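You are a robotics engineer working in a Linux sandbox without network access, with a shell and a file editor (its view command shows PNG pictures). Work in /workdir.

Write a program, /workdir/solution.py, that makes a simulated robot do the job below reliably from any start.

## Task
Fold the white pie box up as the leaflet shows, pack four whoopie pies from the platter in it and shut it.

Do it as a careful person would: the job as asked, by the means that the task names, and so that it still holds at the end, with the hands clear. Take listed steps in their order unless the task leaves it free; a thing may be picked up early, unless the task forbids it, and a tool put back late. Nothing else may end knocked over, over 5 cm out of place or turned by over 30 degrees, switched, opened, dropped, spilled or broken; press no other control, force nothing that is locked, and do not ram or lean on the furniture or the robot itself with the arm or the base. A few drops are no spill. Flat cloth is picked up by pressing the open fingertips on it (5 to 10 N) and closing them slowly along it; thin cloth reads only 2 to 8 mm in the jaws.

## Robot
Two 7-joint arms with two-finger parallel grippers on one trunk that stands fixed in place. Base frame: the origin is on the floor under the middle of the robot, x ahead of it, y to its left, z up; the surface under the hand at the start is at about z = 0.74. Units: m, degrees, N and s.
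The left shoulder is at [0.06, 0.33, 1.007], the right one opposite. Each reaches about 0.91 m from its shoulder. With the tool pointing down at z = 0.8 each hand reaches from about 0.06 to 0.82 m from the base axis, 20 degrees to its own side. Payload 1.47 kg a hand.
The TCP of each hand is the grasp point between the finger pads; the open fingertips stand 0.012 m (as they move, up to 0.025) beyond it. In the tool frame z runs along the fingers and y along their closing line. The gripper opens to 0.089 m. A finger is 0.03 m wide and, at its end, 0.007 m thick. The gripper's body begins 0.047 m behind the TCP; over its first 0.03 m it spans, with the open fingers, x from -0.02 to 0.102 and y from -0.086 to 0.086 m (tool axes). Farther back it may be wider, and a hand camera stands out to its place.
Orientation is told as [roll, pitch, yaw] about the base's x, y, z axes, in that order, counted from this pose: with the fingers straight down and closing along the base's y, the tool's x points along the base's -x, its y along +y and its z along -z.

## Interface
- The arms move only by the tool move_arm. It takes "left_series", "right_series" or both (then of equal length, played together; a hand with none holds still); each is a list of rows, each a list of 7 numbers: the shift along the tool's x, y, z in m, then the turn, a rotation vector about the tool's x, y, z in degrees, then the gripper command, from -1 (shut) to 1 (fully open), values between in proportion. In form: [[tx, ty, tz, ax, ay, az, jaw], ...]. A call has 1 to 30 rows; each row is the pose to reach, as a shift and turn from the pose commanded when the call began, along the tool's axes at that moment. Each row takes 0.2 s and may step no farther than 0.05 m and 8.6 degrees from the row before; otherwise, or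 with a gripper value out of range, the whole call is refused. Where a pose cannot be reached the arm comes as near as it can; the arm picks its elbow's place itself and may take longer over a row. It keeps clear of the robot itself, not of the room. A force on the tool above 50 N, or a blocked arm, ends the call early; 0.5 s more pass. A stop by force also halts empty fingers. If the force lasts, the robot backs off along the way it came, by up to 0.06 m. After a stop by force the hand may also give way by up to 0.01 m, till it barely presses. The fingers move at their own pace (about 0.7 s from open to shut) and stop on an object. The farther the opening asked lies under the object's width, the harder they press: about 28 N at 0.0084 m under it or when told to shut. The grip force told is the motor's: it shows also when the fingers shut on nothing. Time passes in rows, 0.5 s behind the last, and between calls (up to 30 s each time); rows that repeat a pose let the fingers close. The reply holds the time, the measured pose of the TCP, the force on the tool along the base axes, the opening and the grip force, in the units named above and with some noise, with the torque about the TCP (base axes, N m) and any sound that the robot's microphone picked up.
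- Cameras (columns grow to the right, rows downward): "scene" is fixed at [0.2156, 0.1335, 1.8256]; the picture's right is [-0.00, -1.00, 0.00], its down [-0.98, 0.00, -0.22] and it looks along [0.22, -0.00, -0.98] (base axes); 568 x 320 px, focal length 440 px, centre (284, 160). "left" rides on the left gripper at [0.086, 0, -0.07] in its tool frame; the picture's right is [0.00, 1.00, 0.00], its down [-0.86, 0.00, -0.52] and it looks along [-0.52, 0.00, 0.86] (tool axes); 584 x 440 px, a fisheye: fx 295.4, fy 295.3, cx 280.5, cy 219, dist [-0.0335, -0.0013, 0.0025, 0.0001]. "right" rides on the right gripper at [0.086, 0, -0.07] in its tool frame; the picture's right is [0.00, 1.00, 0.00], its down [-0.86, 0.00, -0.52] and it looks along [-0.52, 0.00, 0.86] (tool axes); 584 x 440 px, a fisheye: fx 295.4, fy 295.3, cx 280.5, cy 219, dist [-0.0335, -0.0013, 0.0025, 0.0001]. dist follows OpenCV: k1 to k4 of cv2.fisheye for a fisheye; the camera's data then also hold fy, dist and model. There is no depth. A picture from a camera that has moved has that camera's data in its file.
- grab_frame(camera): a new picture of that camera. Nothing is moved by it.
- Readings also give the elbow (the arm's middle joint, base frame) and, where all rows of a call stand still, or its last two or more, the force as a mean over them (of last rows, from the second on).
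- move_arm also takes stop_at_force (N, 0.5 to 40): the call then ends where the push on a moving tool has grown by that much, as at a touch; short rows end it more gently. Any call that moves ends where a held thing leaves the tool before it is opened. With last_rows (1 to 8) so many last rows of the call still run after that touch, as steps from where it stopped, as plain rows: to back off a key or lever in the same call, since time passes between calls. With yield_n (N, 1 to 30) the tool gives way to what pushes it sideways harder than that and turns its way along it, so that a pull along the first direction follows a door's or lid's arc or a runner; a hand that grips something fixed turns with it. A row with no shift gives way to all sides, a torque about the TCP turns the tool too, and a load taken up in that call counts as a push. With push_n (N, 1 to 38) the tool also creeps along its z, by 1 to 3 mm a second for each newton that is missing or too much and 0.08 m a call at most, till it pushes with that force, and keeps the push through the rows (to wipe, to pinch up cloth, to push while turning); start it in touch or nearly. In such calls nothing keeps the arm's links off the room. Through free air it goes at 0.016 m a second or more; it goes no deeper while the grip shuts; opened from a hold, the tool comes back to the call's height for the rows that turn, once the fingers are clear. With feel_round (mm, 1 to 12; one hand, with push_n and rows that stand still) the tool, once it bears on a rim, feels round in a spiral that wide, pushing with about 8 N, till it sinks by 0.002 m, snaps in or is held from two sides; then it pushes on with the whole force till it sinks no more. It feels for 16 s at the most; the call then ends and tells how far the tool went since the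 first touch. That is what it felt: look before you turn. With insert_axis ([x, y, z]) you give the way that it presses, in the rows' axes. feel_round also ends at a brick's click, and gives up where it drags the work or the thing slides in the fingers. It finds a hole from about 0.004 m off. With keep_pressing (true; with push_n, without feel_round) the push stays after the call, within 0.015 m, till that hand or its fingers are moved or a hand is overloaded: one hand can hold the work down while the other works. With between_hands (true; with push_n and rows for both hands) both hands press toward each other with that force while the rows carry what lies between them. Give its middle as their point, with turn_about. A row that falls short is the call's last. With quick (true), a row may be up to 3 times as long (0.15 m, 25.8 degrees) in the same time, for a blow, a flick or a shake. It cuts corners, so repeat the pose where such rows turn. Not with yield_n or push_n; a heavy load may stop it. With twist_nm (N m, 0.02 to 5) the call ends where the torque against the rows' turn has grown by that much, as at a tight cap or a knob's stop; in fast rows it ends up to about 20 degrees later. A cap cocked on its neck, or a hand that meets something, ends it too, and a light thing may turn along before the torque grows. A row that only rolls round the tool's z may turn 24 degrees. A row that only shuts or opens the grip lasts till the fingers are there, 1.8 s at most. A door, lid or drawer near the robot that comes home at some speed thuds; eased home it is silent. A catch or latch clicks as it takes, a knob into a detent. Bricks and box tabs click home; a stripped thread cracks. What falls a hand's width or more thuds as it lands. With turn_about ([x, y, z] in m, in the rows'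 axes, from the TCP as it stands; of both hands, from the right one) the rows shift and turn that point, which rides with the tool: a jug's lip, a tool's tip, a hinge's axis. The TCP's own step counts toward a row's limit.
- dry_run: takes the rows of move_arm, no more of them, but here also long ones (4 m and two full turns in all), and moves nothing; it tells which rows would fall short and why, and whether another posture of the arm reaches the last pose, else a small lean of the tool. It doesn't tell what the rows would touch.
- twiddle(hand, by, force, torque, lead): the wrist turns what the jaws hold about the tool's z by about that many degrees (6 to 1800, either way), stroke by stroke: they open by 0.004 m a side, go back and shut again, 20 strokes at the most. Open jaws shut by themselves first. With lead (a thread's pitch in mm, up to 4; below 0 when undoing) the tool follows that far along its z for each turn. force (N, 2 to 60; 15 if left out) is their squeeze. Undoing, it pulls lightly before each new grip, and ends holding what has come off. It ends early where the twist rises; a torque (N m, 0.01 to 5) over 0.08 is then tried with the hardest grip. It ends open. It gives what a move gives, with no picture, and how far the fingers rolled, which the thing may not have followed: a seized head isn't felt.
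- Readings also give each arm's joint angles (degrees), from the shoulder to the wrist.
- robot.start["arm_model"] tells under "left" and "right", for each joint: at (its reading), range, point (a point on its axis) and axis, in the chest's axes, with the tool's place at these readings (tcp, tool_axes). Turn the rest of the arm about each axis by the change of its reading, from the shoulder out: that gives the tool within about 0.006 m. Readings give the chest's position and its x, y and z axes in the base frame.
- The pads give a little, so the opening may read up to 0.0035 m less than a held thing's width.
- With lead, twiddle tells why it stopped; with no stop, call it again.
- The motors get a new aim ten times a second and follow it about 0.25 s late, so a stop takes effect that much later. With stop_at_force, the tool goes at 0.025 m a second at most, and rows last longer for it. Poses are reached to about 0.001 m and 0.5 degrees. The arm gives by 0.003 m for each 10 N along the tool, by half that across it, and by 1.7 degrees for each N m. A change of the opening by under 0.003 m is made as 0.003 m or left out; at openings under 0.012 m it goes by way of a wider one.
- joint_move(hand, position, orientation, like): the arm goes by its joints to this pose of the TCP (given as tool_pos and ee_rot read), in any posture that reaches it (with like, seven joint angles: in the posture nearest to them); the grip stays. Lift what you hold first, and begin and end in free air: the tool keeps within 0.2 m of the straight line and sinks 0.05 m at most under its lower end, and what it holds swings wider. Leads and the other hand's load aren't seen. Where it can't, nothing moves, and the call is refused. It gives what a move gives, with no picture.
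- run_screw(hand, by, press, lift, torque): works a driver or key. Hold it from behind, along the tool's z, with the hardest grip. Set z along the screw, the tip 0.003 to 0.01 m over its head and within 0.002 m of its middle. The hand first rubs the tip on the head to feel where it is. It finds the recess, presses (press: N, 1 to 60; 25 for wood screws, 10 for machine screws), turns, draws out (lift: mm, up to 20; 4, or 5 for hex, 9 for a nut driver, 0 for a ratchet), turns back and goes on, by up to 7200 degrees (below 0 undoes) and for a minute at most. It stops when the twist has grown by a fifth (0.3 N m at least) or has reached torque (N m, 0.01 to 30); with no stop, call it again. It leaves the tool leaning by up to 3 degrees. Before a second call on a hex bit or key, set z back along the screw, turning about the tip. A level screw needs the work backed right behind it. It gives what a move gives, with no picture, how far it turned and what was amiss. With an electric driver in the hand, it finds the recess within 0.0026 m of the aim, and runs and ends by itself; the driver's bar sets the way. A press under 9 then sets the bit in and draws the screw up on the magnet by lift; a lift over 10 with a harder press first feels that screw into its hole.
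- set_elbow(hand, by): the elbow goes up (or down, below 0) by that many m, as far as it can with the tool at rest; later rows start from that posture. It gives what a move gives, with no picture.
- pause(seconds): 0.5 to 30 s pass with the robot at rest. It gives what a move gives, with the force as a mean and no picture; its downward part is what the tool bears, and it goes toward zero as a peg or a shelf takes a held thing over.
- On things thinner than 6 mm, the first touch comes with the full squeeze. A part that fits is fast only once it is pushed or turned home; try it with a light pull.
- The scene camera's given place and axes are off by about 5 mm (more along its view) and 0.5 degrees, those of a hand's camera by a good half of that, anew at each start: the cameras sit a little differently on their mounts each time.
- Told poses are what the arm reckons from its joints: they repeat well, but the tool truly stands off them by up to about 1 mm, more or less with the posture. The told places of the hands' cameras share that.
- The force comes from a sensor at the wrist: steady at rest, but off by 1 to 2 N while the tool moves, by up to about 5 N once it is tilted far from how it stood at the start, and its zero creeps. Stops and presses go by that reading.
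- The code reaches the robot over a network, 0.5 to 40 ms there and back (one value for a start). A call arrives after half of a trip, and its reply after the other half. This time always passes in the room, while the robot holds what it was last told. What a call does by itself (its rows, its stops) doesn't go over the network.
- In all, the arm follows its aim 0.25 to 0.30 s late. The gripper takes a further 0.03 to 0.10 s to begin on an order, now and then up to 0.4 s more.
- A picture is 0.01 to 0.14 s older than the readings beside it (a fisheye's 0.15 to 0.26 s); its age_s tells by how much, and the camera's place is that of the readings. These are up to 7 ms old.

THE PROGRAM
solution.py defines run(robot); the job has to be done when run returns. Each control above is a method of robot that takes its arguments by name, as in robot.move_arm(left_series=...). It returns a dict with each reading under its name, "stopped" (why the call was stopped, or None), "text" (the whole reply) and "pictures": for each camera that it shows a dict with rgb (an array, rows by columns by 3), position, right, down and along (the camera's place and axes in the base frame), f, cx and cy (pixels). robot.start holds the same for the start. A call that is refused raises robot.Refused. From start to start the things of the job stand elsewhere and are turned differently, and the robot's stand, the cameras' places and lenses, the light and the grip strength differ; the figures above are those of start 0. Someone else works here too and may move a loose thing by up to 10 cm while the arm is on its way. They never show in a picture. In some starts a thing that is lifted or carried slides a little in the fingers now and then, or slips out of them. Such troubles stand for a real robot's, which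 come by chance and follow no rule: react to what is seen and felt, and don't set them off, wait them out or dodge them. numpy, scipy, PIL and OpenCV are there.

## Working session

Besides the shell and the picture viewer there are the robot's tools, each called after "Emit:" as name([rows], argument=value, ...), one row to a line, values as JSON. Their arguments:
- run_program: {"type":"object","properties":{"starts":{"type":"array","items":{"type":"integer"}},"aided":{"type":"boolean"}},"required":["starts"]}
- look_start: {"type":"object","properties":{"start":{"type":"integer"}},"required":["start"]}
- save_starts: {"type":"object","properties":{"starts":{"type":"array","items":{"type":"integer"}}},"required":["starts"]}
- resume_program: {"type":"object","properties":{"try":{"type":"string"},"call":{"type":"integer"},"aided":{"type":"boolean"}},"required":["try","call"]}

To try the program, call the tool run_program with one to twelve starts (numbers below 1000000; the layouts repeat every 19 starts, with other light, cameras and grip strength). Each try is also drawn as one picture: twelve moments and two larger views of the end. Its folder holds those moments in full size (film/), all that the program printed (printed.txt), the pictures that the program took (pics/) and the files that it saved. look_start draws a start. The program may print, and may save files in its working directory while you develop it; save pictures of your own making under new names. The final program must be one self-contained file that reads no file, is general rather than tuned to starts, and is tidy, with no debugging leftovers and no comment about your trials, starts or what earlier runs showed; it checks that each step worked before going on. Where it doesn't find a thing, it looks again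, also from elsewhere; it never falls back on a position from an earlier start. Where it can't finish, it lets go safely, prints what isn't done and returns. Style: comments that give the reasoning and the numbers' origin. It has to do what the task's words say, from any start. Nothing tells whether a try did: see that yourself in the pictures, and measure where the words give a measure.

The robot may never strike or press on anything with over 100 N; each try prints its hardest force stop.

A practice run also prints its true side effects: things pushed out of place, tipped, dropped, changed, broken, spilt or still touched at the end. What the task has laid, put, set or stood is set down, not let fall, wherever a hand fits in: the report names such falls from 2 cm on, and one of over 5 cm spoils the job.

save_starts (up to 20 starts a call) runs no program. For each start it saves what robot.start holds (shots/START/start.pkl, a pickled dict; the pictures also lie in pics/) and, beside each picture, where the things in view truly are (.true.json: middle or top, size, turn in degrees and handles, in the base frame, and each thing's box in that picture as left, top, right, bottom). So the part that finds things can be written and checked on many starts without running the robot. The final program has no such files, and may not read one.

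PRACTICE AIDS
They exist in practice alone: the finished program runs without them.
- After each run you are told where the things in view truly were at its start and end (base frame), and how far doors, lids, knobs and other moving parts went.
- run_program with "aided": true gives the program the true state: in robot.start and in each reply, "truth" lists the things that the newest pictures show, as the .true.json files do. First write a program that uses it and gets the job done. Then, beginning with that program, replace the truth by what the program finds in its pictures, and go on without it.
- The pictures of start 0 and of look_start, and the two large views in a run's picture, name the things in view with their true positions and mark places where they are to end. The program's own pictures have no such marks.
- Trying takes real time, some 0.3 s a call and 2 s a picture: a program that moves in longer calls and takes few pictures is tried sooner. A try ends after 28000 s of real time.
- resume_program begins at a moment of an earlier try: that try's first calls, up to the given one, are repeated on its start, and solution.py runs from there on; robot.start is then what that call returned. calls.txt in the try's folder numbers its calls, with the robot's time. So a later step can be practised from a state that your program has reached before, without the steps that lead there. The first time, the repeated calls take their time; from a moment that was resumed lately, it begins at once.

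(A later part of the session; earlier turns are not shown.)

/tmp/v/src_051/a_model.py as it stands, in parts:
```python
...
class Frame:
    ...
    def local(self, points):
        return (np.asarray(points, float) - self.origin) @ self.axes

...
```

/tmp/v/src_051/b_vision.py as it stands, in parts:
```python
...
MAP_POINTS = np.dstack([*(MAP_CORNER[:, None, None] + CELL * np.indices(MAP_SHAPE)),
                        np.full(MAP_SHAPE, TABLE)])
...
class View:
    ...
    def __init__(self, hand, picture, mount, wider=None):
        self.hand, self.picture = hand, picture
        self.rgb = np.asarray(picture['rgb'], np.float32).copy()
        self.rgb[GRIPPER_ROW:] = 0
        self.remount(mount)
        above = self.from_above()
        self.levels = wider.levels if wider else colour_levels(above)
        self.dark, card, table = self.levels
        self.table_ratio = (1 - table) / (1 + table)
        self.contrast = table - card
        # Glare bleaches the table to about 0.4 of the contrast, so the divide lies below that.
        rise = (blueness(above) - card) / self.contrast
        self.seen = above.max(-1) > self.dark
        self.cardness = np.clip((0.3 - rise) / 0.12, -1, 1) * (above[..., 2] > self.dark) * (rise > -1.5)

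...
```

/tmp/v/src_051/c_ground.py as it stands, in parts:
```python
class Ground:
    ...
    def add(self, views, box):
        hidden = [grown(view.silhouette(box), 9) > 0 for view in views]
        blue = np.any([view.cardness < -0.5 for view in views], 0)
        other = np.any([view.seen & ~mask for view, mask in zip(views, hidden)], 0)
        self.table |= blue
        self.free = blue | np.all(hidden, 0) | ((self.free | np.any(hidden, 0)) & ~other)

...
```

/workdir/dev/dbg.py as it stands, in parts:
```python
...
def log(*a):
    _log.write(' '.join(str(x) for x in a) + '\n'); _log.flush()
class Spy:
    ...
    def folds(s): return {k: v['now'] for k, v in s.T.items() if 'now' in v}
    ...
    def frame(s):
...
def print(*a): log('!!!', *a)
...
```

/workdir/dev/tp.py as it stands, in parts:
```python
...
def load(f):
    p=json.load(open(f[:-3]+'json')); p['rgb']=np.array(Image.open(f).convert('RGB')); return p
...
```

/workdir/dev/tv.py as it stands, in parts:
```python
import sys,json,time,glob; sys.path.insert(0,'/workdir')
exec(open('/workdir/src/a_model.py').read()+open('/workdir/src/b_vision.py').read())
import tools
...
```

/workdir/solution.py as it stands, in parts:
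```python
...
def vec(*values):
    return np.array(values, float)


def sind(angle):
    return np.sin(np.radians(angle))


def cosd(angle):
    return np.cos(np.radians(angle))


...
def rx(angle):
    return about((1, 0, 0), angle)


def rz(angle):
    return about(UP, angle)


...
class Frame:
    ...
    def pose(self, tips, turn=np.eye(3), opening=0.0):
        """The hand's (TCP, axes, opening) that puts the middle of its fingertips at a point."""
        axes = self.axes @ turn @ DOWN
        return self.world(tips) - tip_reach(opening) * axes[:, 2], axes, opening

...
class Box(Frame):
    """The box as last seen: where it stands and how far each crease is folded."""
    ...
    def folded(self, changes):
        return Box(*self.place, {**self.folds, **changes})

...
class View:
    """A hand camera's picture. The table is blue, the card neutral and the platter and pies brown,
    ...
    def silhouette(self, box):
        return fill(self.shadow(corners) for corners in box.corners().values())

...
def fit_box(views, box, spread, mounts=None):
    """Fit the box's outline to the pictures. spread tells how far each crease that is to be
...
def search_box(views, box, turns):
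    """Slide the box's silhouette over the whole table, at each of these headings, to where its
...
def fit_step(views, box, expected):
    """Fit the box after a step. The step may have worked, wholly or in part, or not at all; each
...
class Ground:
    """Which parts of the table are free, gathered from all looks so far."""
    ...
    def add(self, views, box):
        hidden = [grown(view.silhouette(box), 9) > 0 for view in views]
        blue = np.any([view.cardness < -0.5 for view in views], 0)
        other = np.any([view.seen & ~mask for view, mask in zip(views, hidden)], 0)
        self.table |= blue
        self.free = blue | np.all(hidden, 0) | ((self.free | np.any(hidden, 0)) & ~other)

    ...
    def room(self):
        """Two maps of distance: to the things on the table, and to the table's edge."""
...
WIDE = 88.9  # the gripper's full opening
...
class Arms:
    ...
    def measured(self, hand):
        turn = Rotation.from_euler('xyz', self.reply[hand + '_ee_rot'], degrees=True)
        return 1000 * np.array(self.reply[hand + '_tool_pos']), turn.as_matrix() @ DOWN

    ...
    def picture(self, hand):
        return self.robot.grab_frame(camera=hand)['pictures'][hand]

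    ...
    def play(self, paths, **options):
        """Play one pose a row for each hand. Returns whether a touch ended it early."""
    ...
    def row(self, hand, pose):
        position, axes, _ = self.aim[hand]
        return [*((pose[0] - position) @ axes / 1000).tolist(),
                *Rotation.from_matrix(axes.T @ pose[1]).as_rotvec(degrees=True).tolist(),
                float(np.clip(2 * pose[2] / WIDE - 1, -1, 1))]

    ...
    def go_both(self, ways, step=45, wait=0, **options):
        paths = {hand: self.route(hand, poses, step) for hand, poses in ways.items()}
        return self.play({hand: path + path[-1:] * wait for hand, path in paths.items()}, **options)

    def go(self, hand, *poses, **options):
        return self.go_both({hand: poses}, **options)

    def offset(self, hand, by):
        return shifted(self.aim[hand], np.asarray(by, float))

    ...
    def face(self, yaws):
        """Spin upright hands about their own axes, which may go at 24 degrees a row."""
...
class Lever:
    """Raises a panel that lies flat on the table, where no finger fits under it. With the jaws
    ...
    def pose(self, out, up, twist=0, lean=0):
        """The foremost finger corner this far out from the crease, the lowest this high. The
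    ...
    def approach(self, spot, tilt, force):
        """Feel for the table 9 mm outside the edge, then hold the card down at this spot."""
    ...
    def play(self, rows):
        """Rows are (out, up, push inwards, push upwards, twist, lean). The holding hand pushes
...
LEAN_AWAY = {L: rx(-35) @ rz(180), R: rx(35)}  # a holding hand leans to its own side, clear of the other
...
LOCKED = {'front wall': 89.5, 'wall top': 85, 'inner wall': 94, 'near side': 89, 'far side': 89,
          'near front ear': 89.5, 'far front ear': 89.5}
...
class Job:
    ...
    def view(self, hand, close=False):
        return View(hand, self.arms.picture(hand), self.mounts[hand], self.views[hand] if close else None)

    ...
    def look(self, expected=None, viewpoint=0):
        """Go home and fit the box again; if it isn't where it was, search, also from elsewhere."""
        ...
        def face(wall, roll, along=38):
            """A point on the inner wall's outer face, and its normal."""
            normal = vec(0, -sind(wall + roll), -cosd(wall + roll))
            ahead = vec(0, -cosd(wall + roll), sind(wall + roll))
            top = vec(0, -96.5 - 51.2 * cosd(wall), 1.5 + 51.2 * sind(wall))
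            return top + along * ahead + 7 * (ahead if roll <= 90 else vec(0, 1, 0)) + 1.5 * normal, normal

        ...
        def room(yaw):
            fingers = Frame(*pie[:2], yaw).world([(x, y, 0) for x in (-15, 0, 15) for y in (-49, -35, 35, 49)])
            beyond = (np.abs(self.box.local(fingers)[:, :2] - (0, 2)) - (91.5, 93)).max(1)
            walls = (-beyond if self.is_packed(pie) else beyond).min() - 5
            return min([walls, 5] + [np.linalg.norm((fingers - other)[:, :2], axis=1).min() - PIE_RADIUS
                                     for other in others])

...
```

```bash
cd /workdir && cat > dev/ground42.py <<'E'
import sys,json,glob,numpy as np,cv2
from PIL import Image
sys.path.insert(0,'/workdir')
import solution as S
d=sys.argv[1]
def pic(n,h):
    f='%s/pics/%03d_%s.'%(d,n,h); p=json.load(open(f+'json')); p['rgb']=np.array(Image.open(f+'png').convert('RGB')); return p
names=sorted(f.split('/')[-1][:-4] for f in glob.glob(d+'/pics/*.png'))
pairs=[int(n[:3]) for n in names if n.endswith('left') and '%03d_right'%(int(n[:3])+1) in names]
print(pairs)
m={S.L:np.zeros(6),S.R:np.zeros(6)}
def views(n): return [S.View(S.L,pic(n,'left'),m[S.L]),S.View(S.R,pic(n+1,'right'),m[S.R])]
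v=views(pairs[0])+views(pairs[1])
box,q=S.fit_box(v,S.search_box(v,S.Box(430,200,0),np.arange(-60,61,5)),{},m)
g=S.Ground(); g.add(v,box); print(box.place,q)
E=lambda end,a:{f'{n} {end} ear':a for n in ('near','far')}
exp=[{}, {'near side':81},{'far side':81},E('front',82),{'front wall':39},S.LOCKED,{},{},{},{},{},E('back',84),{},{}]
ims=[]
for n,e in zip(pairs[2:],exp):
    v=views(n)
    if e is S.LOCKED: box=box.folded(e)
    fits=[S.fit_step(v,box,e)]
    if fits[0][1]<0.8:
        f=S.search_box(v,box.folded(e),box.yaw+np.arange(-45,46,5)); fits.append(S.fit_step(v,S.Box(*f.place,box.folds),e))
    box,q=max(fits,key=lambda f:f[1]); g.add(v,box)
    th,ed=g.room()
    print(n,box.place.round(1),round(q,2),[np.round(x.levels,3) for x in v])
    if n>170:
        im=np.dstack([(th<0)*255,(ed>0)*90,v[0].silhouette(box)*200]).astype(np.uint8)
        ims.append(np.hstack([im[::-1,::-1]]+[np.dstack([(x.cardness[::-1,::-1]+1)*127]*3).astype(np.uint8) for x in v]))
Image.fromarray(np.vstack(ims[:6])).save('/tmp/v/g.png')
E
python dev/ground42.py runs/052_start42
```

```text
[6, 12, 26, 54, 82, 105, 128, 181, 193, 199, 210, 222, 233, 254, 266, 278, 306, 330, 353, 376, 395, 414, 433, 451, 488]
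[ 5.07304432e+02  2.18562981e+02 -4.21081969e-01] 0.9952996474735605
26 [488.3 237.5  -3.4] 0.98 [array([43.129, -0.054,  0.062], dtype=float32), array([ 4.55e+01, -8.10e-02,  4.40e-02], dtype=float32)]
54 [488.1 237.8  -3.5] 0.99 [array([41.939, -0.055,  0.063], dtype=float32), array([ 4.9308e+01, -8.2000e-02,  4.3000e-02], dtype=float32)]
82 [487.3 236.9  -3.4] 0.99 [array([44.102, -0.057,  0.063], dtype=float32), array([ 5.0556e+01, -8.6000e-02,  4.3000e-02], dtype=float32)]
105 [487.1 236.8  -3.4] 0.97 [array([41.583, -0.057,  0.063], dtype=float32), array([ 5.0856e+01, -8.6000e-02,  4.3000e-02], dtype=float32)]
128 [486.2 238.1  -3.3] 0.97 [array([43.671, -0.059,  0.061], dtype=float32), array([ 4.5309e+01, -8.6000e-02,  4.4000e-02], dtype=float32)]
181 [486.5 236.4  -3.1] 0.99 [array([43.995, -0.056,  0.065], dtype=float32), array([ 4.7916e+01, -8.3000e-02,  4.3000e-02], dtype=float32)]
193 [ 4.745e+02  1.321e+02 -1.000e-01] 0.98 [array([40.001, -0.062,  0.062], dtype=float32), array([ 4.3864e+01, -8.7000e-02,  3.8000e-02], dtype=float32)]
199 [ 4.747e+02  1.322e+02 -1.000e-01] 0.98 [array([44.772, -0.061,  0.062], dtype=float32), array([ 4.4677e+01, -9.0000e-02,  3.5000e-02], dtype=float32)]
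210 [ 4.695e+02  1.521e+02 -2.000e-01] 0.98 [array([39.546, -0.061,  0.062], dtype=float32), array([ 4.7397e+01, -8.9000e-02,  3.5000e-02], dtype=float32)]
222 [ 4.116e+02  1.720e+02 -2.000e-01] 0.84 [array([41.775, -0.063,  0.056], dtype=float32), array([ 4.7447e+01, -9.0000e-02,  3.0000e-02], dtype=float32)]
233 [ 4.198e+02  1.310e+02 -2.000e-01] 0.87 [array([41.944, -0.064,  0.056], dtype=float32), array([ 4.2776e+01, -9.2000e-02,  2.9000e-02], dtype=float32)]
254 [ 4.195e+02  1.309e+02 -2.000e-01] 0.88 [array([44.414, -0.065,  0.056], dtype=float32), array([ 4.8182e+01, -9.0000e-02,  2.6000e-02], dtype=float32)]
266 [ 4.753e+02  1.324e+02 -1.000e-01] 0.97 [array([40.76 , -0.062,  0.061], dtype=float32), array([ 4.4809e+01, -8.8000e-02,  3.5000e-02], dtype=float32)]
278 [449.6 141.5  -8. ] 0.95 [array([40.344, -0.061,  0.06 ], dtype=float32), array([ 4.2302e+01, -8.7000e-02,  3.3000e-02], dtype=float32)]
```

View /tmp/v/g.png

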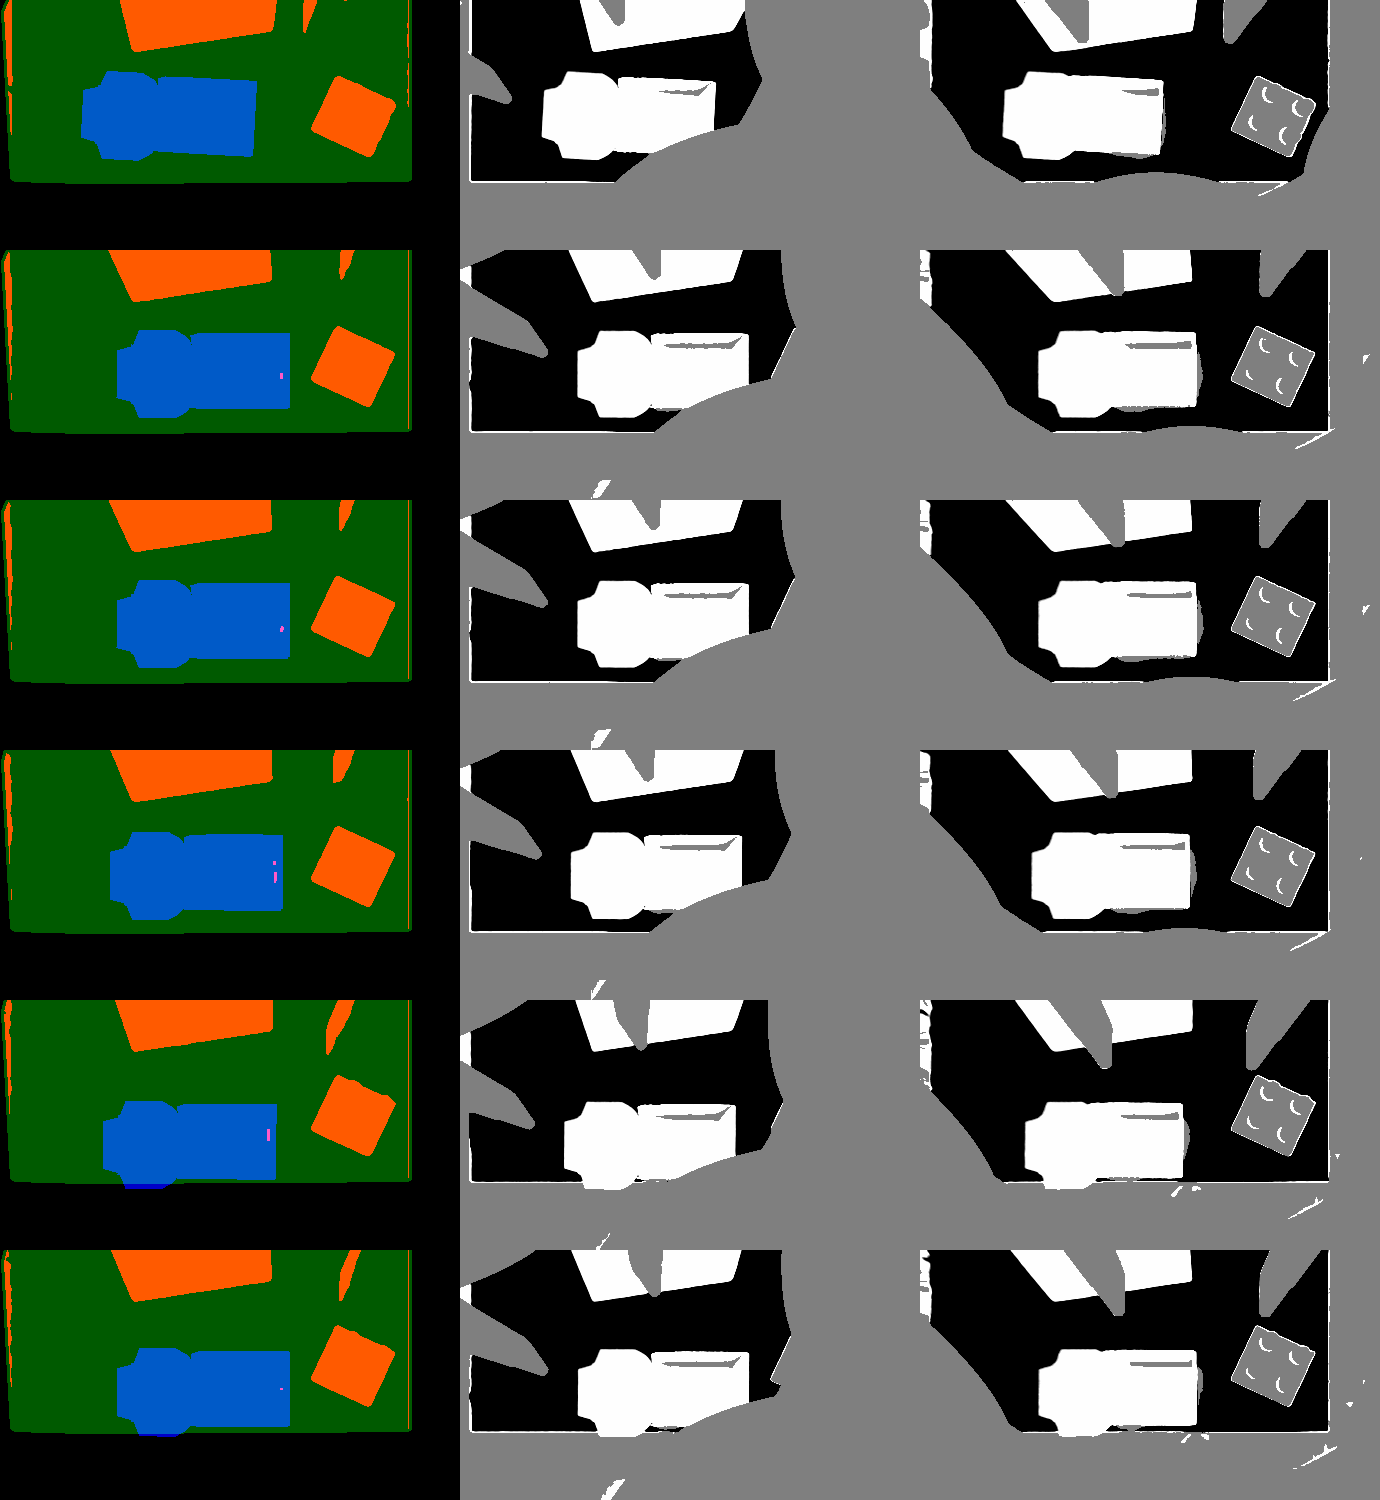

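```bash
cd /workdir && cat >> dev/ground42.py <<'E'
if 1:
    v=views(193); box=S.Box(474.5,132.1,-0.1,{**box.folds,'near back ear':0,'far back ear':0})
    g.add(v,box); th,ed=g.room()
    sil=[x.silhouette(box) for x in v]
    I=np.argwhere((th<0)&(sil[0]>0)); print(I, box.local(S.MAP_POINTS[tuple(I.T)]).round())
    print([s[tuple(I.T)] for s in sil], g.free[tuple(I.T)], th[tuple(I.T)])
    r,c=I[0]; print(g.free[r-3:r+5,c-4:c+5].astype(int)); print(sil[1][r-3:r+5,c-6:c+7]); print(th[r-3:r+5,c-4:c+5].round(1))
E
python dev/ground42.py runs/052_start42 | tail -45; python -c "import cv2; print(cv2.__version__)"
```

```text
 [126 179]] [[ -11. -121.    0.]
 [ -11. -118.    0.]
 [ -11. -115.    0.]
 [  -8. -121.    0.]
 [  -8. -118.    0.]
 [  -8. -115.    0.]
 [  -5. -121.    0.]
 [  -5. -118.    0.]
 [  -5. -115.    0.]
 [  -2. -121.    0.]
 [  -2. -118.    0.]
 [  -2. -115.    0.]
 [   1. -121.    0.]
 [   1. -118.    0.]
 [   1. -115.    0.]
 [   4. -121.    0.]
 [   4. -118.    0.]
 [   4. -115.    0.]]
[array([1, 1, 1, 1, 1, 1, 1, 1, 1, 1, 1, 1, 1, 1, 1, 1, 1, 1], dtype=uint8), array([0, 0, 0, 0, 0, 0, 0, 0, 0, 0, 0, 0, 0, 0, 0, 0, 0, 0], dtype=uint8)] [False False False False False False False False False False False False
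 False False False  True False False] [-4.5 -4.5 -4.5 -4.5 -7.5 -4.5 -4.5 -7.5 -4.5 -4.5 -7.5 -4.5 -4.5 -7.5
 -4.5 -4.5 -4.5 -4.5]
[[1 1 1 1 1 0 1 1 1]
 [1 1 1 1 1 0 0 1 1]
 [1 1 1 1 0 0 0 1 1]
 [1 1 1 1 0 0 0 1 1]
 [1 1 1 1 0 0 0 1 1]
 [1 1 1 1 0 0 0 1 1]
 [1 1 1 1 0 0 0 1 1]
 [1 1 1 1 0 0 0 1 1]]
[[0 0 0 0 0 0 0 0 0 0 0 0 0]
 [0 0 0 0 0 0 0 0 0 0 0 0 0]
 [0 0 0 0 0 0 0 0 0 0 0 0 0]
 [0 0 0 0 0 0 0 0 0 0 0 0 0]
 [0 0 0 0 0 0 0 0 0 0 0 0 0]
 [0 0 0 0 0 0 0 0 0 0 0 0 0]
 [0 0 0 0 0 0 0 0 0 0 0 0 0]
 [0 0 0 0 0 0 0 0 0 0 0 0 0]]
[[13.5 11.1  9.3  8.1  7.5  7.5  7.5  8.1  9.3]
 [11.7  9.3  6.9  5.1  4.5  4.5  4.5  5.1  6.9]
 [11.1  8.1  5.1  2.7  1.5  1.5  1.5  2.7  5.1]
 [10.5  7.5  4.5  1.5 -4.5 -4.5 -4.5  1.5  4.5]
 [10.5  7.5  4.5  1.5 -4.5 -7.5 -4.5  1.5  4.5]
 [10.5  7.5  4.5  1.5 -4.5 -7.5 -4.5  1.5  4.5]
 [10.5  7.5  4.5  1.5 -4.5 -7.5 -4.5  1.5  4.5]
 [10.5  7.5  4.5  1.5 -4.5 -7.5 -4.5  1.5  4.5]]
4.12.0
```

```bash
cd /workdir && python - <<'E'
import json,glob,numpy as np,cv2
from PIL import Image
import solution as S
def pic(f):
    p=json.load(open(f[:-3]+'json')); p['rgb']=np.array(Image.open(f).convert('RGB')); return p
# leaflet of start 47 / 46: middle and heading as told after the run; it leans back
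outs=[]
for f,c,yaw in (('runs/052_start47/pics/000_left.png',(731,342,873),-93),('runs/052_start47/pics/000_scene.png',(731,342,873),-93),('runs/052_start49/pics/007_right.png',(794,196,873),-101),('runs/052_start50/pics/006_left.png',(755,149,873),-101)):
    p=pic(f)
    a=np.array([np.cos(np.radians(yaw)),np.sin(np.radians(yaw)),0]); n=np.array([-a[1],a[0],0]); up=np.array([0,0,1])*np.cos(np.radians(25))+n*np.sin(np.radians(25))
    s,t=np.meshgrid(np.arange(-190,190,.55),np.arange(160,-160,-.55))
    P=np.array(c)+s[...,None]*a+t[...,None]*up
    ax=np.array([p[k] for k in ('right','down','along')]); X=(P-np.array(p['position'])*1000)@ax.T
    if 'dist' in p and p.get('model')=='fisheye':
        r=np.hypot(X[...,0],X[...,1]); th=np.arctan2(r,X[...,2]); sc=th*np.polyval([*p['dist'][::-1],1],th**2)/r
    else: sc=1/X[...,2]
    outs.append(cv2.remap(p['rgb'],(p['cx']+p['f']*sc*X[...,0]).astype('f4'),(p['cy']+p['f']*sc*X[...,1]).astype('f4'),cv2.INTER_CUBIC))
Image.fromarray(np.vstack([np.hstack(outs[:2]),np.hstack(outs[2:])])).save('/tmp/v/leaf.png')
E
ls pics shots | head -20; ls runs/00[2-4]_start0/ runs/00[2-4]_start0/pics | head -60
```

```text
pics:

shots:
0
1
10
11
12
13
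14
15
16
17
18
2
3
4
5
6
7
runs/002_start0/:
calls.txt
film
film.png
pics
printed.txt
solution.py

runs/002_start0/pics:
000_left.json
000_left.png
000_right.json
000_right.png
000_scene.json
000_scene.png
002_left.json
002_left.png
004_left.json
004_left.png
007_left.json
007_left.png
009_left.json
009_left.png
011_left.json
011_left.png
014_left.json
014_left.png
016_left.json
016_left.png
018_left.json
018_left.png
021_left.json
021_left.png

runs/003_start0/:
calls.txt
film
film.png
pics
printed.txt
solution.py

runs/003_start0/pics:
000_left.json
000_left.png
000_right.json
000_right.png
000_scene.json
000_scene.png
003_left.json
003_left.png
007_left.json
007_left.png
010_left.json
010_left.png
014_left.json
014_left.png
017_left.json
017_left.png
021_left.json
```

View /tmp/v/leaf.png

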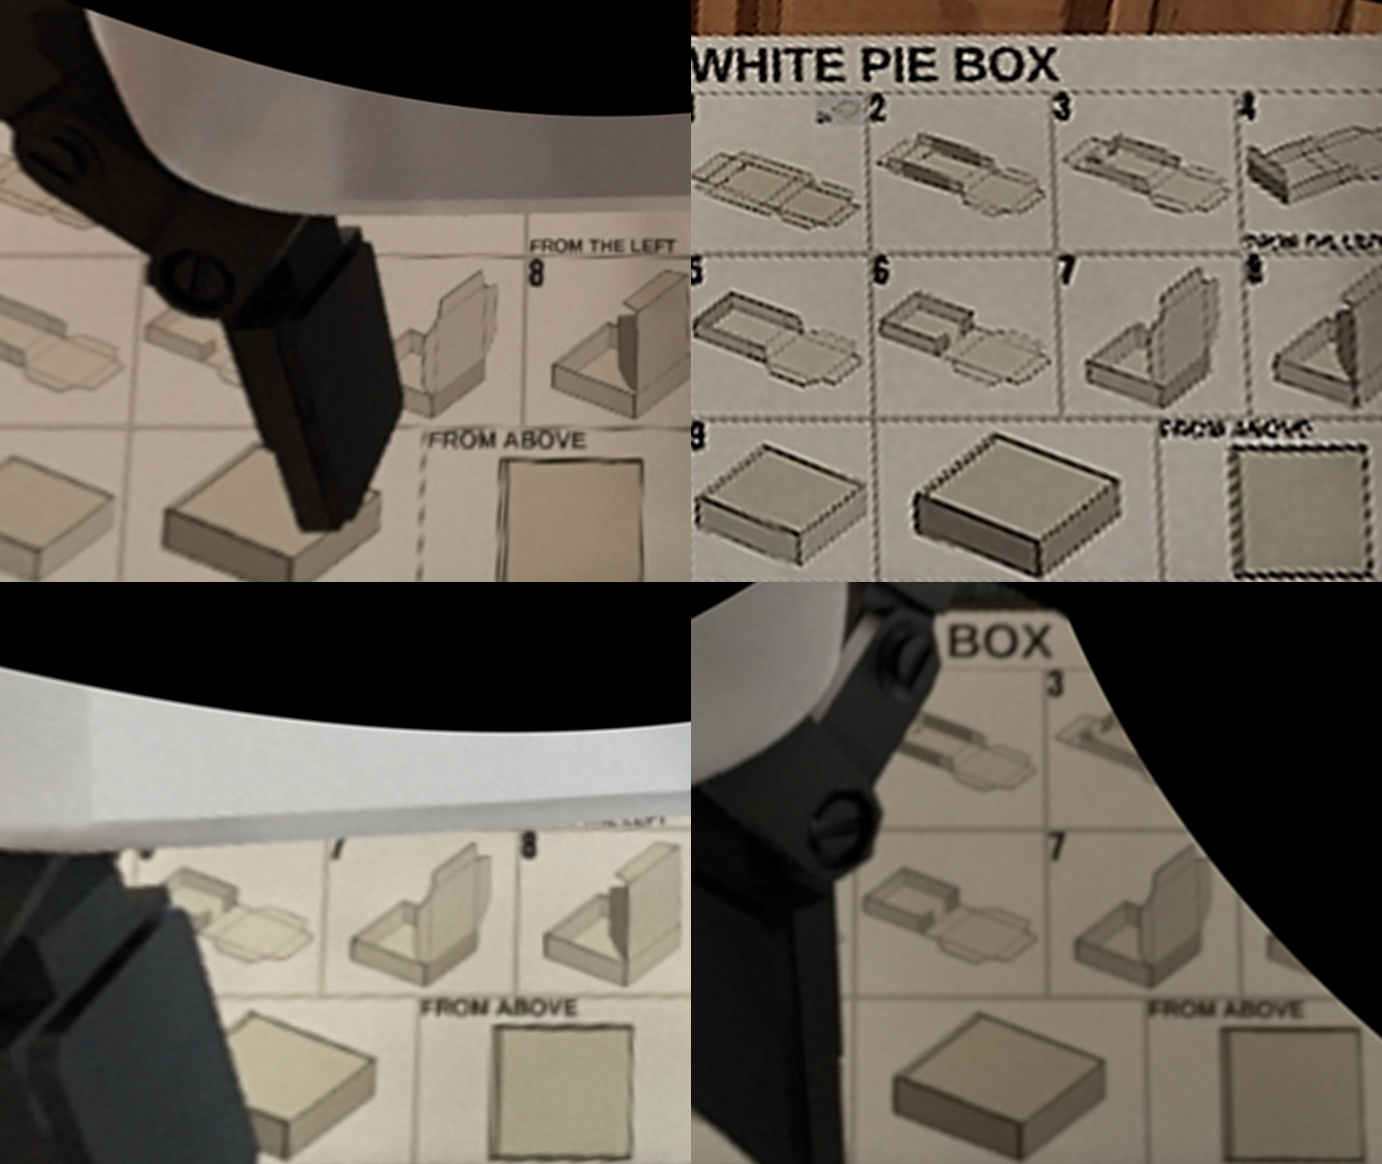

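```bash
cd /workdir && cp solution.py dev/solution_052.py && cp -r /tmp/v/src_051 dev/src_052 && grep -n "seen" src/*.py; python - <<'E'
p='/workdir/src/b_vision.py'; s=open(p).read()
s=s.replace("        self.seen = above.max(-1) > self.dark\n","        self.taken = (above.max(-1) > self.dark) & (rise < 0.3)\n")
open(p,'w').write(s)
p='/workdir/src/c_ground.py'; s=open(p).read()
s=s.replace("view.seen & ~mask","view.taken & ~mask")
open(p,'w').write(s)
E
cat src/*.py > solution.py; sed -i '/^if 1:/,$d' dev/ground42.py; sed -i "s/print(n,box.place.round(1),round(q,2),.*/print(n,box.place.round(1),round(q,2),'false cells',((th<0)\&(S.grown(v[0].silhouette(box),30)>0)).sum())/" dev/ground42.py; python dev/ground42.py runs/052_start42 | tail -9; grep -E '^==|LOOK' runs/051_start39/log.txt | cut -c1-210 | sed -n 10,30p; cat dev/g4.py | head -30
```

```text
src/a_model.py:146:    """The box as last seen: where it stands and how far each crease is folded."""
src/b_vision.py:73:        self.seen = above.max(-1) > self.dark
src/c_ground.py:12:        other = np.any([view.seen & ~mask for view, mask in zip(views, hidden)], 0)
src/e_job.py:185:                raise Trouble('the box does not seem to be where it was seen')
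181 [486.5 236.4  -3.1] 0.99 false cells 0
193 [ 4.745e+02  1.321e+02 -1.000e-01] 0.98 false cells 0
199 [ 4.747e+02  1.322e+02 -1.000e-01] 0.98 false cells 0
210 [ 4.695e+02  1.521e+02 -2.000e-01] 0.98 false cells 0
222 [ 4.116e+02  1.720e+02 -2.000e-01] 0.84 false cells 0
233 [ 4.198e+02  1.310e+02 -2.000e-01] 0.87 false cells 0
254 [ 4.195e+02  1.309e+02 -2.000e-01] 0.88 false cells 0
266 [ 4.753e+02  1.324e+02 -1.000e-01] 0.97 false cells 0
278 [449.6 141.5  -8. ] 0.95 false cells 0
#105 LOOK q 0.99 [430.2 255.    1.9] err [-0.2  0.7 -0.1] {'front wall': (40, 39.3), 'far front ear': (84, 80.0)} clicks 0 t181  J [  13  -20  -26  128   -9   70 -153] [  40   30   19   71  -10   80 -121]
== roll_front call 105
#153 LOOK q 0.99 [429.7 255.9   1.5] err [-0.4  0.6 -0.3] {'front wall': (88, 89.4), 'wall top': (89, 87.9), 'inner wall': (94, 91.3), 'near side': (88, 89.1), 'near front ear': (90, 89.6), 'far side': (88, Non
== fold_ears back call 153
== slide_tray call 153 13 [425. 130.   0.]
#164 LOOK q 0.99 [425.4 130.7  -0.5] err [-0.7  0.7 -0.5] {} clicks 2 t265  J [  22  -23  -17  132   -6   70 -136] [  19    8   28  101   -5   71 -131]
#183 LOOK q 0.99 [425.9 130.1  -0.3] err [ 0.1  0.5 -0.2] {'near back ear': (84, 84.1), 'far back ear': (81, 83.0)} clicks 2 t299  J [  18  -22  -13  131   -5   70 -138] [  46    9    0  100    0   72 -134]
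== crease_wing -1 call 183
#208 LOOK q 0.97 [426.1 129.6  -0.5] err [ 0.5  0.8 -0.3] {'near wing': (91, 92.4)} clicks 2 t343  J [  19  -22  -14  131   -6   70 -137] [  36    9   10  100   -2   72 -134]
== crease_wing 1 call 208
#231 LOOK q 0.97 [426.  128.5  -0.2] err [ 1.   0.5 -0.2] {'far wing': (93, 94.6)} clicks 2 t387  J [  16  -22  -12  132   -4   70 -138] [  33    9   14  100   -2   72 -133]
== crease_flap call 231
#252 LOOK q 0.97 [425.5 127.8  -0.2] err [ 0.5  0.8 -0.2] {'flap': (49, None)} clicks 2 t422  J [  20  -22  -14  132   -6   70 -136] [  29    8   18  100   -3   72 -132]
== raise_lid call 252
#275 LOOK q 0.94 [424.4 127.4  -0.7] err [ 0.8  1.1 -0.4] {'back wall': (27, 26.7)} clicks 2 t458 [(100, -237, 26), (139, -358, 26), (58, -313, 26), (181, -282, 26)] J [  30  -23  -22  131   -9   71 -133] [  47
== pack_pie call 275
#293 LOOK q 0.93 [423.6 127.3  -0.8] err [-0.1  1.  -0.5] {} clicks 2 t482 [(39, 35, 17), (140, -357, 26), (60, -313, 26), (182, -282, 26)] J [  30  -23  -22  131   -9   71 -133] [  46    8   -1  101    0   71 
== pack_pie call 293
#311 LOOK q 0.93 [423.6 127.2  -0.8] err [-0.1  0.9 -0.5] {} clicks 2 t506 [(39, 35, 17), (-35, 36, 17), (140, -357, 26), (182, -282, 26)] J [  31  -24  -23  131  -10   71 -133] [  47    8   -2  101    0   71 -
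== pack_pie call 311
#329 LOOK q 0.94 [423.6 127.   -0.8] err [-0.1  0.7 -0.5] {} clicks 2 t529 [(39, 36, 17), (-35, 36, 17), (38, -36, 17), (141, -357, 26)] J [  31  -24  -23  132  -10   71 -133] [  53    8   -8  101    1   71 -13

def run(robot):
    out = open('log.txt', 'w'); rng = np.random.default_rng(1)
    class Count:
        n = 0; peak = 0; start = robot.start; Refused = robot.Refused
        def move_arm(s, **k):
            r = robot.move_arm(**k); s.n += bool(r['stopped']); s.peak = max(s.peak, r['right_grip_force']); return r
    c = Count(); a = Arms(c)
    P = a.tips(R); yaw = a.heading(R)
    def truth():
        t = robot.grab_frame(camera=R)['truth']; t = t['things'] if isinstance(t, dict) else t
        return min((np.array(x['centre']) * 1000 for x in t if x['name'] == 'whoopie pie'), key=lambda q: np.linalg.norm(q[:2] - P[:2]))
    def find():
        a.go(R, a.raised(R, 70)); a.go(R, (*a.aim[R][:2], 74), wait=1)
        return truth()
    home = P = find()
    for k in range(30):
        for w in (48.5, 46.5, 47.5):
            try:
                f = Frame(*(P[:2] + rng.uniform(-1.5, 1.5, 2)), yaw + rng.uniform(-10, 10)); z = 17
                a.go(R, f.pose((0, 0, a.tips(R)[2] - TABLE), opening=70), f.pose((0, 0, z), opening=70), step=20)
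                a.go(R, f.pose((0, 0, z), opening=56), wait=1); c.n = c.peak = 0
                for j in range(4):
                    a.go(R, f.pose((0, 0, z), opening=w), wait=3)
                    if a.grip(R) < 4: break
                s = 'w%.1f stops %d rep %d peak %.1f -> %.1f/%.1f' % (w, c.n, j, c.peak, a.opening(R), a.grip(R)); c.n = 0
                a.go(R, a.raised(R, 72), step=20); s += ' | lift stops %d %.1f/%.1f' % (c.n, a.opening(R), a.grip(R)); c.n = 0
                g = Frame(*home[:2], f.yaw)
                s += ' | carry'; G = []
                for _ in range(4):
```

```bash
cd /workdir && sed -n '/== raise_lid/,/== pack_pie/p' runs/051_start39/log.txt | cut -c1-260; ls runs/051_start39/film; grep -n "mounts" runs/051_start39/log.txt
```

```text
== raise_lid call 252
     #253 t424 raise_lid:1208<carry_out:1389 | l [ -0.1 179.3 254.3] F[ 0.2  0.2 -0.1] w88.9 g0.1 j7 26 e1299 
     #254 t426 raise_lid:1208<carry_out:1389 | l [ -0.5 179.7 254. ] F[-0.4  0.2 -0.1] w88.9 g0.0 j7 87 e1297 
     #255 t428 hold:960<raise_lid:1209 | r [-26.7  10.2  90.9] F[ 0.4  0.1 -0.5] w0.0 g17.7 j7 -174 e1269 
   confirm q 0.99 [-1.3 -2.   0.1]
     #257 t429 hold:962<raise_lid:1209 | r [-26.4  10.   11.4] F[ 0.4  0.2 -0.6] w0.0 g17.9 j7 -174 e1220 
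     #258 t430 hold:963<raise_lid:1209 | r [-26.3  10.3   5.8] F[ 0.3 -0.4 -0.1] w0.0 g17.8 j7 -169 e1213 
     #259 t431 hold:964<raise_lid:1209 | r [-26.4   9.9   4. ] F[ 1.5  1.6 14. ] w0.0 g17.6 j7 -163 e1207 
     #260 t434 pinch:971<raise_lid:1210 | l [ 89.7 268.5 100.1] F[-0.9  1.1  0. ] w44.1 g0.1 j7 53 e1279 | r [-26.4   9.9   4. ] F[ 1.5  1.3 14.1] w0.0 g17.8 j7 -163 e1207 
     #261 t435 pinch:973<raise_lid:1210 | l [ 90.2 268.5  19.3] F[-1.   1.1  0.2] w44.1 g0.1 j7 48 e1255 | r [-26.4   9.8   4. ] F[ 1.3  1.1 14.4] w0.0 g17.8 j7 -163 e1207 
     #262 t436 pinch:974<raise_lid:1210 | l [ 85.3 268.7  20.2] F[-0.8  1.1  0. ] w19.9 g0.0 j7 48 e1258 | r [-26.4   9.8   4. ] F[ 1.6  1.5 13.7] w0.0 g17.7 j7 -163 e1207 
     #263 t437 pinch:975<raise_lid:1210 | l [ 85.3 268.9  19.5] F[-0.6  0.9  0.1] w3.2 g18.8 j7 48 e1258 | r [-26.5   9.8   4. ] F[ 1.4  1.4 14. ] w0.0 g17.7 j7 -163 e1207 {'far wing': 89.8}
     #264 t443 raise_lid:1211<carry_out:1389 | l [ 85.9 107.5 174.6] F[-0.2  0.6 -0.9] w3.2 g18.9 j7 141 e1254 | r [-27.2   9.8   4. ] F[ 0.5  0.5 13.9] w0.0 g17.6 j7 -163 e1208 {'near back ear': 88.7, 'lid': 3.1, 'back wall': 78.1, 'X': 424.0}
     #265 t446 raise_lid:1212<carry_out:1389 | l [ 86.6 235.1 104.2] F[ 1.7 -1.4  0.8] w2.8 g19.0 j7 90 e1295 | r [-27.6   9.5   4. ] F[ 0.2 -0.7 14.4] w0.0 g18.1 j7 -163 e1208 {'near back ear': 84.1, 'Y': 126.0}
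     #266 t448 unpinch:982<raise_lid:1213 | l [ 85.7 235.8 103.4] F[ 0.1 -0.1 -0.2] w36.0 g0.1 j7 91 e1295 | r [-27.6   9.5   4. ] F[ 0.1 -0.6 14.2] w0.0 g18.0 j7 -163 e1208 {'lid': -1.0}
     #267 t449 raise_lid:1214<carry_out:1389 | l [ 86.1 189.6 181.6] F[-0.5 -0.2 -0.2] w36.0 g0.1 j7 95 e1301 | r [-27.6   9.5   4. ] F[ 0.1 -0.6 14.4] w0.0 g17.9 j7 -163 e1208 {'back wall': 26.7}
   jm 272 right t457 [  47.    8.   -2.  100.    0.   71. -135.] elbow 1.2901 err [-0.   0.1 -0.1]
#275 LOOK q 0.94 [424.4 127.4  -0.7] err [ 0.8  1.1 -0.4] {'back wall': (27, 26.7)} clicks 2 t458 [(100, -237, 26), (139, -358, 26), (58, -313, 26), (181, -282, 26)] J [  30  -23  -22  131   -9   71 -133] [  47    8   -2  100    0   71 -135]
== pack_pie call 275
00_0s.png
01_25s.png
02_58s.png
03_83s.png
04_113s.png
05_147s.png
06_201s.png
07_249s.png
08_312s.png
09_386s.png
10_506s.png
11_614s.png
4:   mounts {'left': array([ 4. , -2.5,  1.4, -0.3,  0. , -0.5]), 'right': array([-0.5, -1.2, -2.4,  0.2, -0.2, -0.5])}
```

```bash
cd /workdir && cat dev/r.py | head -40; sed -n 178,186p runs/051_start39/calls.txt; grep -n "arm_model" dev/*.py | head -5; cat dev/kin.py | head -50
```

```text
def run(robot):
    b=Bot(robot); b.pic('scene'); F=b.true_frame(); h=R
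    pies=[A(549,-105),A(598,-183),A(476,-151),A(525,-229)]
    for c,ws in zip(pies,((61,58,55,52),(60,57,54,51),(62,59,56,53,50),(61,58,55,52,49,46))):
        K=Frame(*c,-13)
        b.go(h,[b.up(h,110),K.pose((0,0,100),w=72),K.pose((0,0,17),w=72)],step=25,hold=2); b.rep(h,'down',K)
        for w in ws:
            b.go(h,[K.pose((0,0,17),w=w)],hold=3); b.rep(h,'w%d'%w,K)
        b.pic('right'); f0=b.pause(1)[h+'_wrist_force']
        b.rel(h,(0,0,30),step=10,hold=3); b.rep(h,'up',K); print(f0,b.pause(1)[h+'_wrist_force']); b.pic('right'); print([p['centre'] for p in b.pies],b.pies[0])
        b.rel(h,(0,0,-30),step=10,hold=1); b.go(h,[K.pose((0,0,17),w=72)],hold=2)
    b.go(h,[b.up(h,110)]); b.pic('right')
178 295.3 s move_arm
179 296.2 s move_arm
180 297.9 s joint_move
181 298.6 s move_arm
182 298.6 s grab_frame
183 298.6 s grab_frame
184 301.2 s move_arm
185 301.9 s move_arm
186 303.9 s move_arm
dev/e3.py:14:    pickle.dump((D,robot.start['arm_model']),open('give.pkl','wb'))
dev/lib1.py:30:        s.r=robot; s.last=robot.start; s.cmd={}; s.T={}; s.held=set(); s.n=0; s.model=robot.start.get('arm_model') or ARM
dev/solution_052.py:597:        model = self.robot.start['arm_model'][hand]
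import numpy as np
from scipy.spatial.transform import Rotation as Rot
def fk(m,q,chest=np.array([0,0,1.007])):
    Rm=np.eye(3); t=np.zeros(3); ax=[];pt=[]
    for a,p,d in zip(np.array(m['axis']),np.array(m['point']),np.radians(np.array(q)-m['at'])):
        a=Rm@a/np.linalg.norm(a); p=Rm@p+t; ax.append(a); pt.append(p)
        S=Rot.from_rotvec(a*d).as_matrix(); Rm=S@Rm; t=S@(t-p)+p
    tcp=Rm@m['tcp']+t; ax=np.array(ax); pt=np.array(pt)
    J=np.vstack([np.cross(ax,tcp-pt).T,ax.T])
    return tcp+chest,Rm@np.array(m['tool_axes']).T,J,pt+chest
```

View /workdir/runs/051_start39/film/08_312s.png

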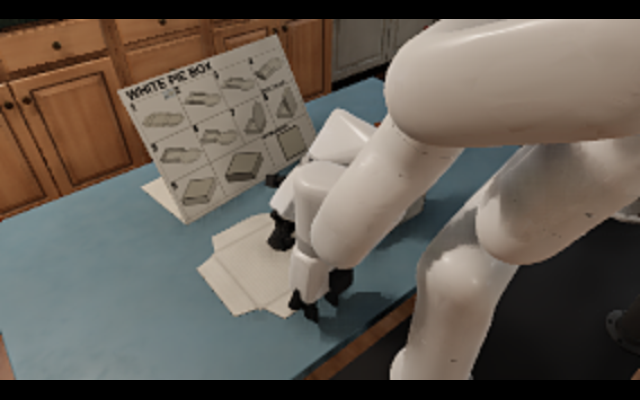

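```bash
cd /workdir && python - <<'E'
import pickle,glob
st=pickle.load(open('shots/1/start.pkl','rb')); m=st['arm_model']
pickle.dump(m,open('/tmp/v/arm.pkl','wb'))
print(m['left']['range'], m['left']['at'])
open('dev/arm.py','w').write('ARM = %r\n'%({h:{k:(v.tolist() if hasattr(v,'tolist') else v) for k,v in m[h].items()} for h in m},))
E
cat > dev/x0.py <<'E'

# ---- experiment base: resume with the box from the truth
def begin(robot, folds, mounts=None):
    robot.start.setdefault('arm_model', ARM)
    s = Spy(robot); job = Job(s); s.job = job
    if mounts: job.mounts = {L: vec(*mounts[0]), R: vec(*mounts[1])}
    job.views = {h: job.view(h) for h in (L, R)}
    job.box = Box(*s.frame()).folded({**LOCKED, **folds}); job.arms.clicks = 2
    job.ground.add(list(job.views.values()), job.box)
    return s, job
def dry(job, hand, poses, tag=''):
    a = job.arms
    r = a.robot.r.dry_run(**{hand + '_series': [a.row(hand, p) for p in poses]})
    log('DRY', tag, r['text'][:500].replace('\n', ' | '))
M39 = ([4, -2.5, 1.4, -.3, 0, -.5], [-.5, -1.2, -2.4, .2, -.2, -.5])
E
cat > dev/x1.py <<'E'
def stroke7(self, top=88):
    length, push = self.length, self.push
    self.play([(length + 4, 0, 0, -2, 5)] + [(length, 0, push * k, -2.5, 5) for k in (0, 0.3, 0.65, 1, 1)])
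    self.edge += (self.arms.measured(self.hand)[0] - self.pose(length, 0, 5)[0]) @ self.box.axes @ self.out
    def lift(angle): return self.lift * np.interp(angle, (0, 14, 60, 90), (0, 1, 0.75, 0.65))
    gap = 7; first = np.degrees(gap / length)
    rows = [(length, 0, push, lift(first * k) - 1, 5, 8 * k) for k in (0.1, 0.25, 0.45, 0.65, 0.85, 1)]
    rows += [(length, 0, 0.9 * push, lift(first) - 1, twist, 8) for twist in (3, 1, -1, -3, -5)]
    self.play(rows)
    for part in (np.linspace(first, 8, 8)[1:], np.linspace(8, 30, 10)[1:], np.arange(34, 60, 4), np.arange(62, top + 1, 4)):
        rows = []
        for angle in part:
            inwards = min(0.9 * push, 1.25 * lift(angle) / sind(angle))
            upwards = max(-1, (lift(angle) - inwards * sind(angle)) / cosd(angle))
            below = np.interp(angle, (25, 88), (gap, 2 * gap))
            rows.append((length * cosd(angle), length * sind(angle) - below, inwards, upwards, -5, 8))
        self.play(rows)
    self.play(rows[-1:] * 15)
    self.play([(length * cosd(angle), length * sind(angle) - 2 * gap, 0, 0, -5, 8) for angle in np.arange(top - 4, 25, -5)])

def run(robot):
    s, job = begin(robot, {'near back ear': 84, 'far back ear': 83}, M39); a = job.arms; box = job.box
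    try:
        a.face({L: 270})
        lever = Lever(job, L, 'back wall', (0, 96.5), (0, 1), (1, 0), 276.5, 1.2, 6, rz(-90))
        lever.approach((-15, 10), LEAN_AWAY[R], 20)
        stroke7(lever, 90)
        a.go(L, a.offset(L, box.axes @ (0, 40, 0)), a.offset(L, box.axes @ (0, 40, 80)))
        job.look({'back wall': 29})
        log('MARK', s.n)
        for tilt in (-30, -45, -60):
            for u, p0, p1 in ((-117, 0, 150), (117, 180, 30)):
                w = 90 + tilt; c = vec(0, 96.5, 1.5) + rx(w) @ vec(u, 200, 0)
                a.face({L: p0}) if tilt == -30 or 1 else 0
                dry(job, L, [box.pose(c + (0, 60, 100), rz(p0)), box.pose(c, rx(tilt) @ rz(p0))] + [box.pose(c, rx(tilt) @ rz(p)) for p in np.linspace(p0, p1, 4)[1:]], (tilt, u))
        # the gripper from the side
        a.face({L: 0, R: -90})
        a.go_both({L: [box.pose((0, 60, 240), rz(0), 3)], R: [box.pose((0, -110, 240), rz(-90), WIDE)]}, wait=3)
        a.face({R: 0}); a.go(R, box.pose((-30, -130, 260), rx(45) @ rz(0), WIDE), wait=3)
        a.picture(R); a.face({L: 90}); a.go(L, a.aim[L], wait=2); a.picture(R)
    except Exception: log(traceback.format_exc())
    log('END', s.n, s.folds())
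E
cat src/*.py dev/dbg.py dev/arm.py dev/x0.py dev/x1.py > solution.py
```

```text
[[-175.0, 175.0], [-116.0, 118.0], [-175.0, 175.0], [-3.0, 181.0], [-175.0, 175.0], [-95.0, 178.0], [-175.0, 175.0]] [40.29, -10.61, -12.79, 118.04, -2.45, 72.35, -151.55]
```

Emit:
resume_program(try="051_start39", call=181, aided=true)

```text
start 39: the program ran to its end; ended at 371 s after 54 calls; force stops 0; side effects: none; picture: runs/053_start39/film.png
truly, at the start (base frame, m): white pie box middle [0.485, 0.202, 0.741], turned 11.0 degrees; whoopie pie middle [0.522, -0.111, 0.766], turned -160.0 degrees; white pie box inside top [0.485, 0.204, 0.743], turned 11.0 degrees; whoopie pie middle [0.559, -0.232, 0.766], turned 60.0 degrees; whoopie pie middle [0.479, -0.186, 0.766], turned -90.0 degrees; whoopie pie middle [0.602, -0.157, 0.766], turned 130.0 degrees; platter middle [0.541, -0.172, 0.746], turned 60.0 degrees; white pie box left side middle [0.37, 0.18, 0.741], turned to 0.0 degrees (shut 90.0, open 0.0); white pie box front wall middle [0.507, 0.082, 0.741], turned to -0.0 degrees (shut 90.0, open 0.0); white pie box left front ear middle [0.393, 0.06, 0.741], turned to -0.0 degrees (shut 90.0, open 0.0); white pie box inner wall middle [0.518, 0.026, 0.741], turned to 0.0 degrees (shut 90.0, open 0.0); white pie box wall top middle [0.513, 0.054, 0.741], turned to -0.0 degrees (shut 90.0, open 0.0); white pie box back wall middle [0.462, 0.322, 0.741], turned to -0.0 degrees (shut 90.0, open 0.0); white pie box left back ear middle [0.347, 0.3, 0.741], turned to 0.0 degrees (shut 90.0, open 0.0); white pie box right side middle [0.6, 0.224, 0.741], turned to 0.0 degrees (shut 90.0, open 0.0); white pie box right front ear middle [0.623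, 0.103, 0.741], turned to -0.0 degrees (shut 90.0, open 0.0)
truly, at the end (base frame, m): white pie box middle [0.425, 0.129, 0.741], turned 0.0 degrees; whoopie pie middle [0.522, -0.111, 0.766], turned -160.0 degrees; white pie box inside top [0.425, 0.131, 0.743], turned 0.0 degrees; whoopie pie middle [0.559, -0.232, 0.766], turned 60.0 degrees; whoopie pie middle [0.479, -0.186, 0.766], turned -90.0 degrees; whoopie pie middle [0.602, -0.157, 0.766], turned 130.0 degrees; white pie box wall top middle [0.426, 0.036, 0.793], turned to 87.4 degrees (shut 90.0, open 0.0); white pie box lid middle [0.425, 0.347, 0.816], turned to 14.1 degrees (shut 90.0, open 0.0); white pie box front wall middle [0.426, 0.032, 0.767], turned to 89.4 degrees (shut 90.0, open 0.0); white pie box left front ear middle [0.363, 0.036, 0.767], turned to 89.6 degrees (shut 90.0, open 0.0); white pie box inner wall middle [0.426, 0.04, 0.768], turned to 91.8 degrees (shut 90.0, open 0.0); white pie box right back ear middle [0.489, 0.226, 0.767], turned to 83.0 degrees (shut 90.0, open 0.0); white pie box left back ear middle [0.362, 0.225, 0.767], turned to 84.1 degrees (shut 90.0, open 0.0); white pie box back wall middle [0.425, 0.25, 0.751], turned to 22.4 degrees (shut 90.0, open 0.0); white pie box right side middle [0.517, 0.129, 0.767], turned to 89.1 degrees (shut 90.0, open 0.0); white pie box left side middle [0.333, 0.129, 0.767], turned to 89.1 degrees (shut 90.0, open 0.0)
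truly, parts that move: white pie box left side turns from 90 (shut) to 0 (open) degrees: 0 at the start, 0 to 141.9 on the way, 89.1 at the end; white pie box front wall turns from 90 (shut) to 0 (open) degrees: -0 at the start, -0 to 90.5 on the way, 89.4 at the end; white pie box left front ear turns from 90 (shut) to 0 (open) degrees: -0 at the start, -15.8 to 145.2 on the way, 89.6 at the end; white pie box inner wall turns from 90 (shut) to 0 (open) degrees: 0 at the start, 0 to 108.5 on the way, 91.8 at the end; white pie box wall top turns from 90 (shut) to 0 (open) degrees: -0 at the start, -0 to 97.2 on the way, 87.4 at the end; white pie box back wall turns from 90 (shut) to 0 (open) degrees: -0 at the start, -0.3 to 60.6 on the way, 22.4 at the end; white pie box left back ear turns from 90 (shut) to 0 (open) degrees: 0 at the start, -15.8 to 149.6 on the way, 84.1 at the end; white pie box right side turns from 90 (shut) to 0 (open) degrees: 0 at the start, 0 to 141.7 on the way, 89.1 at the end
```

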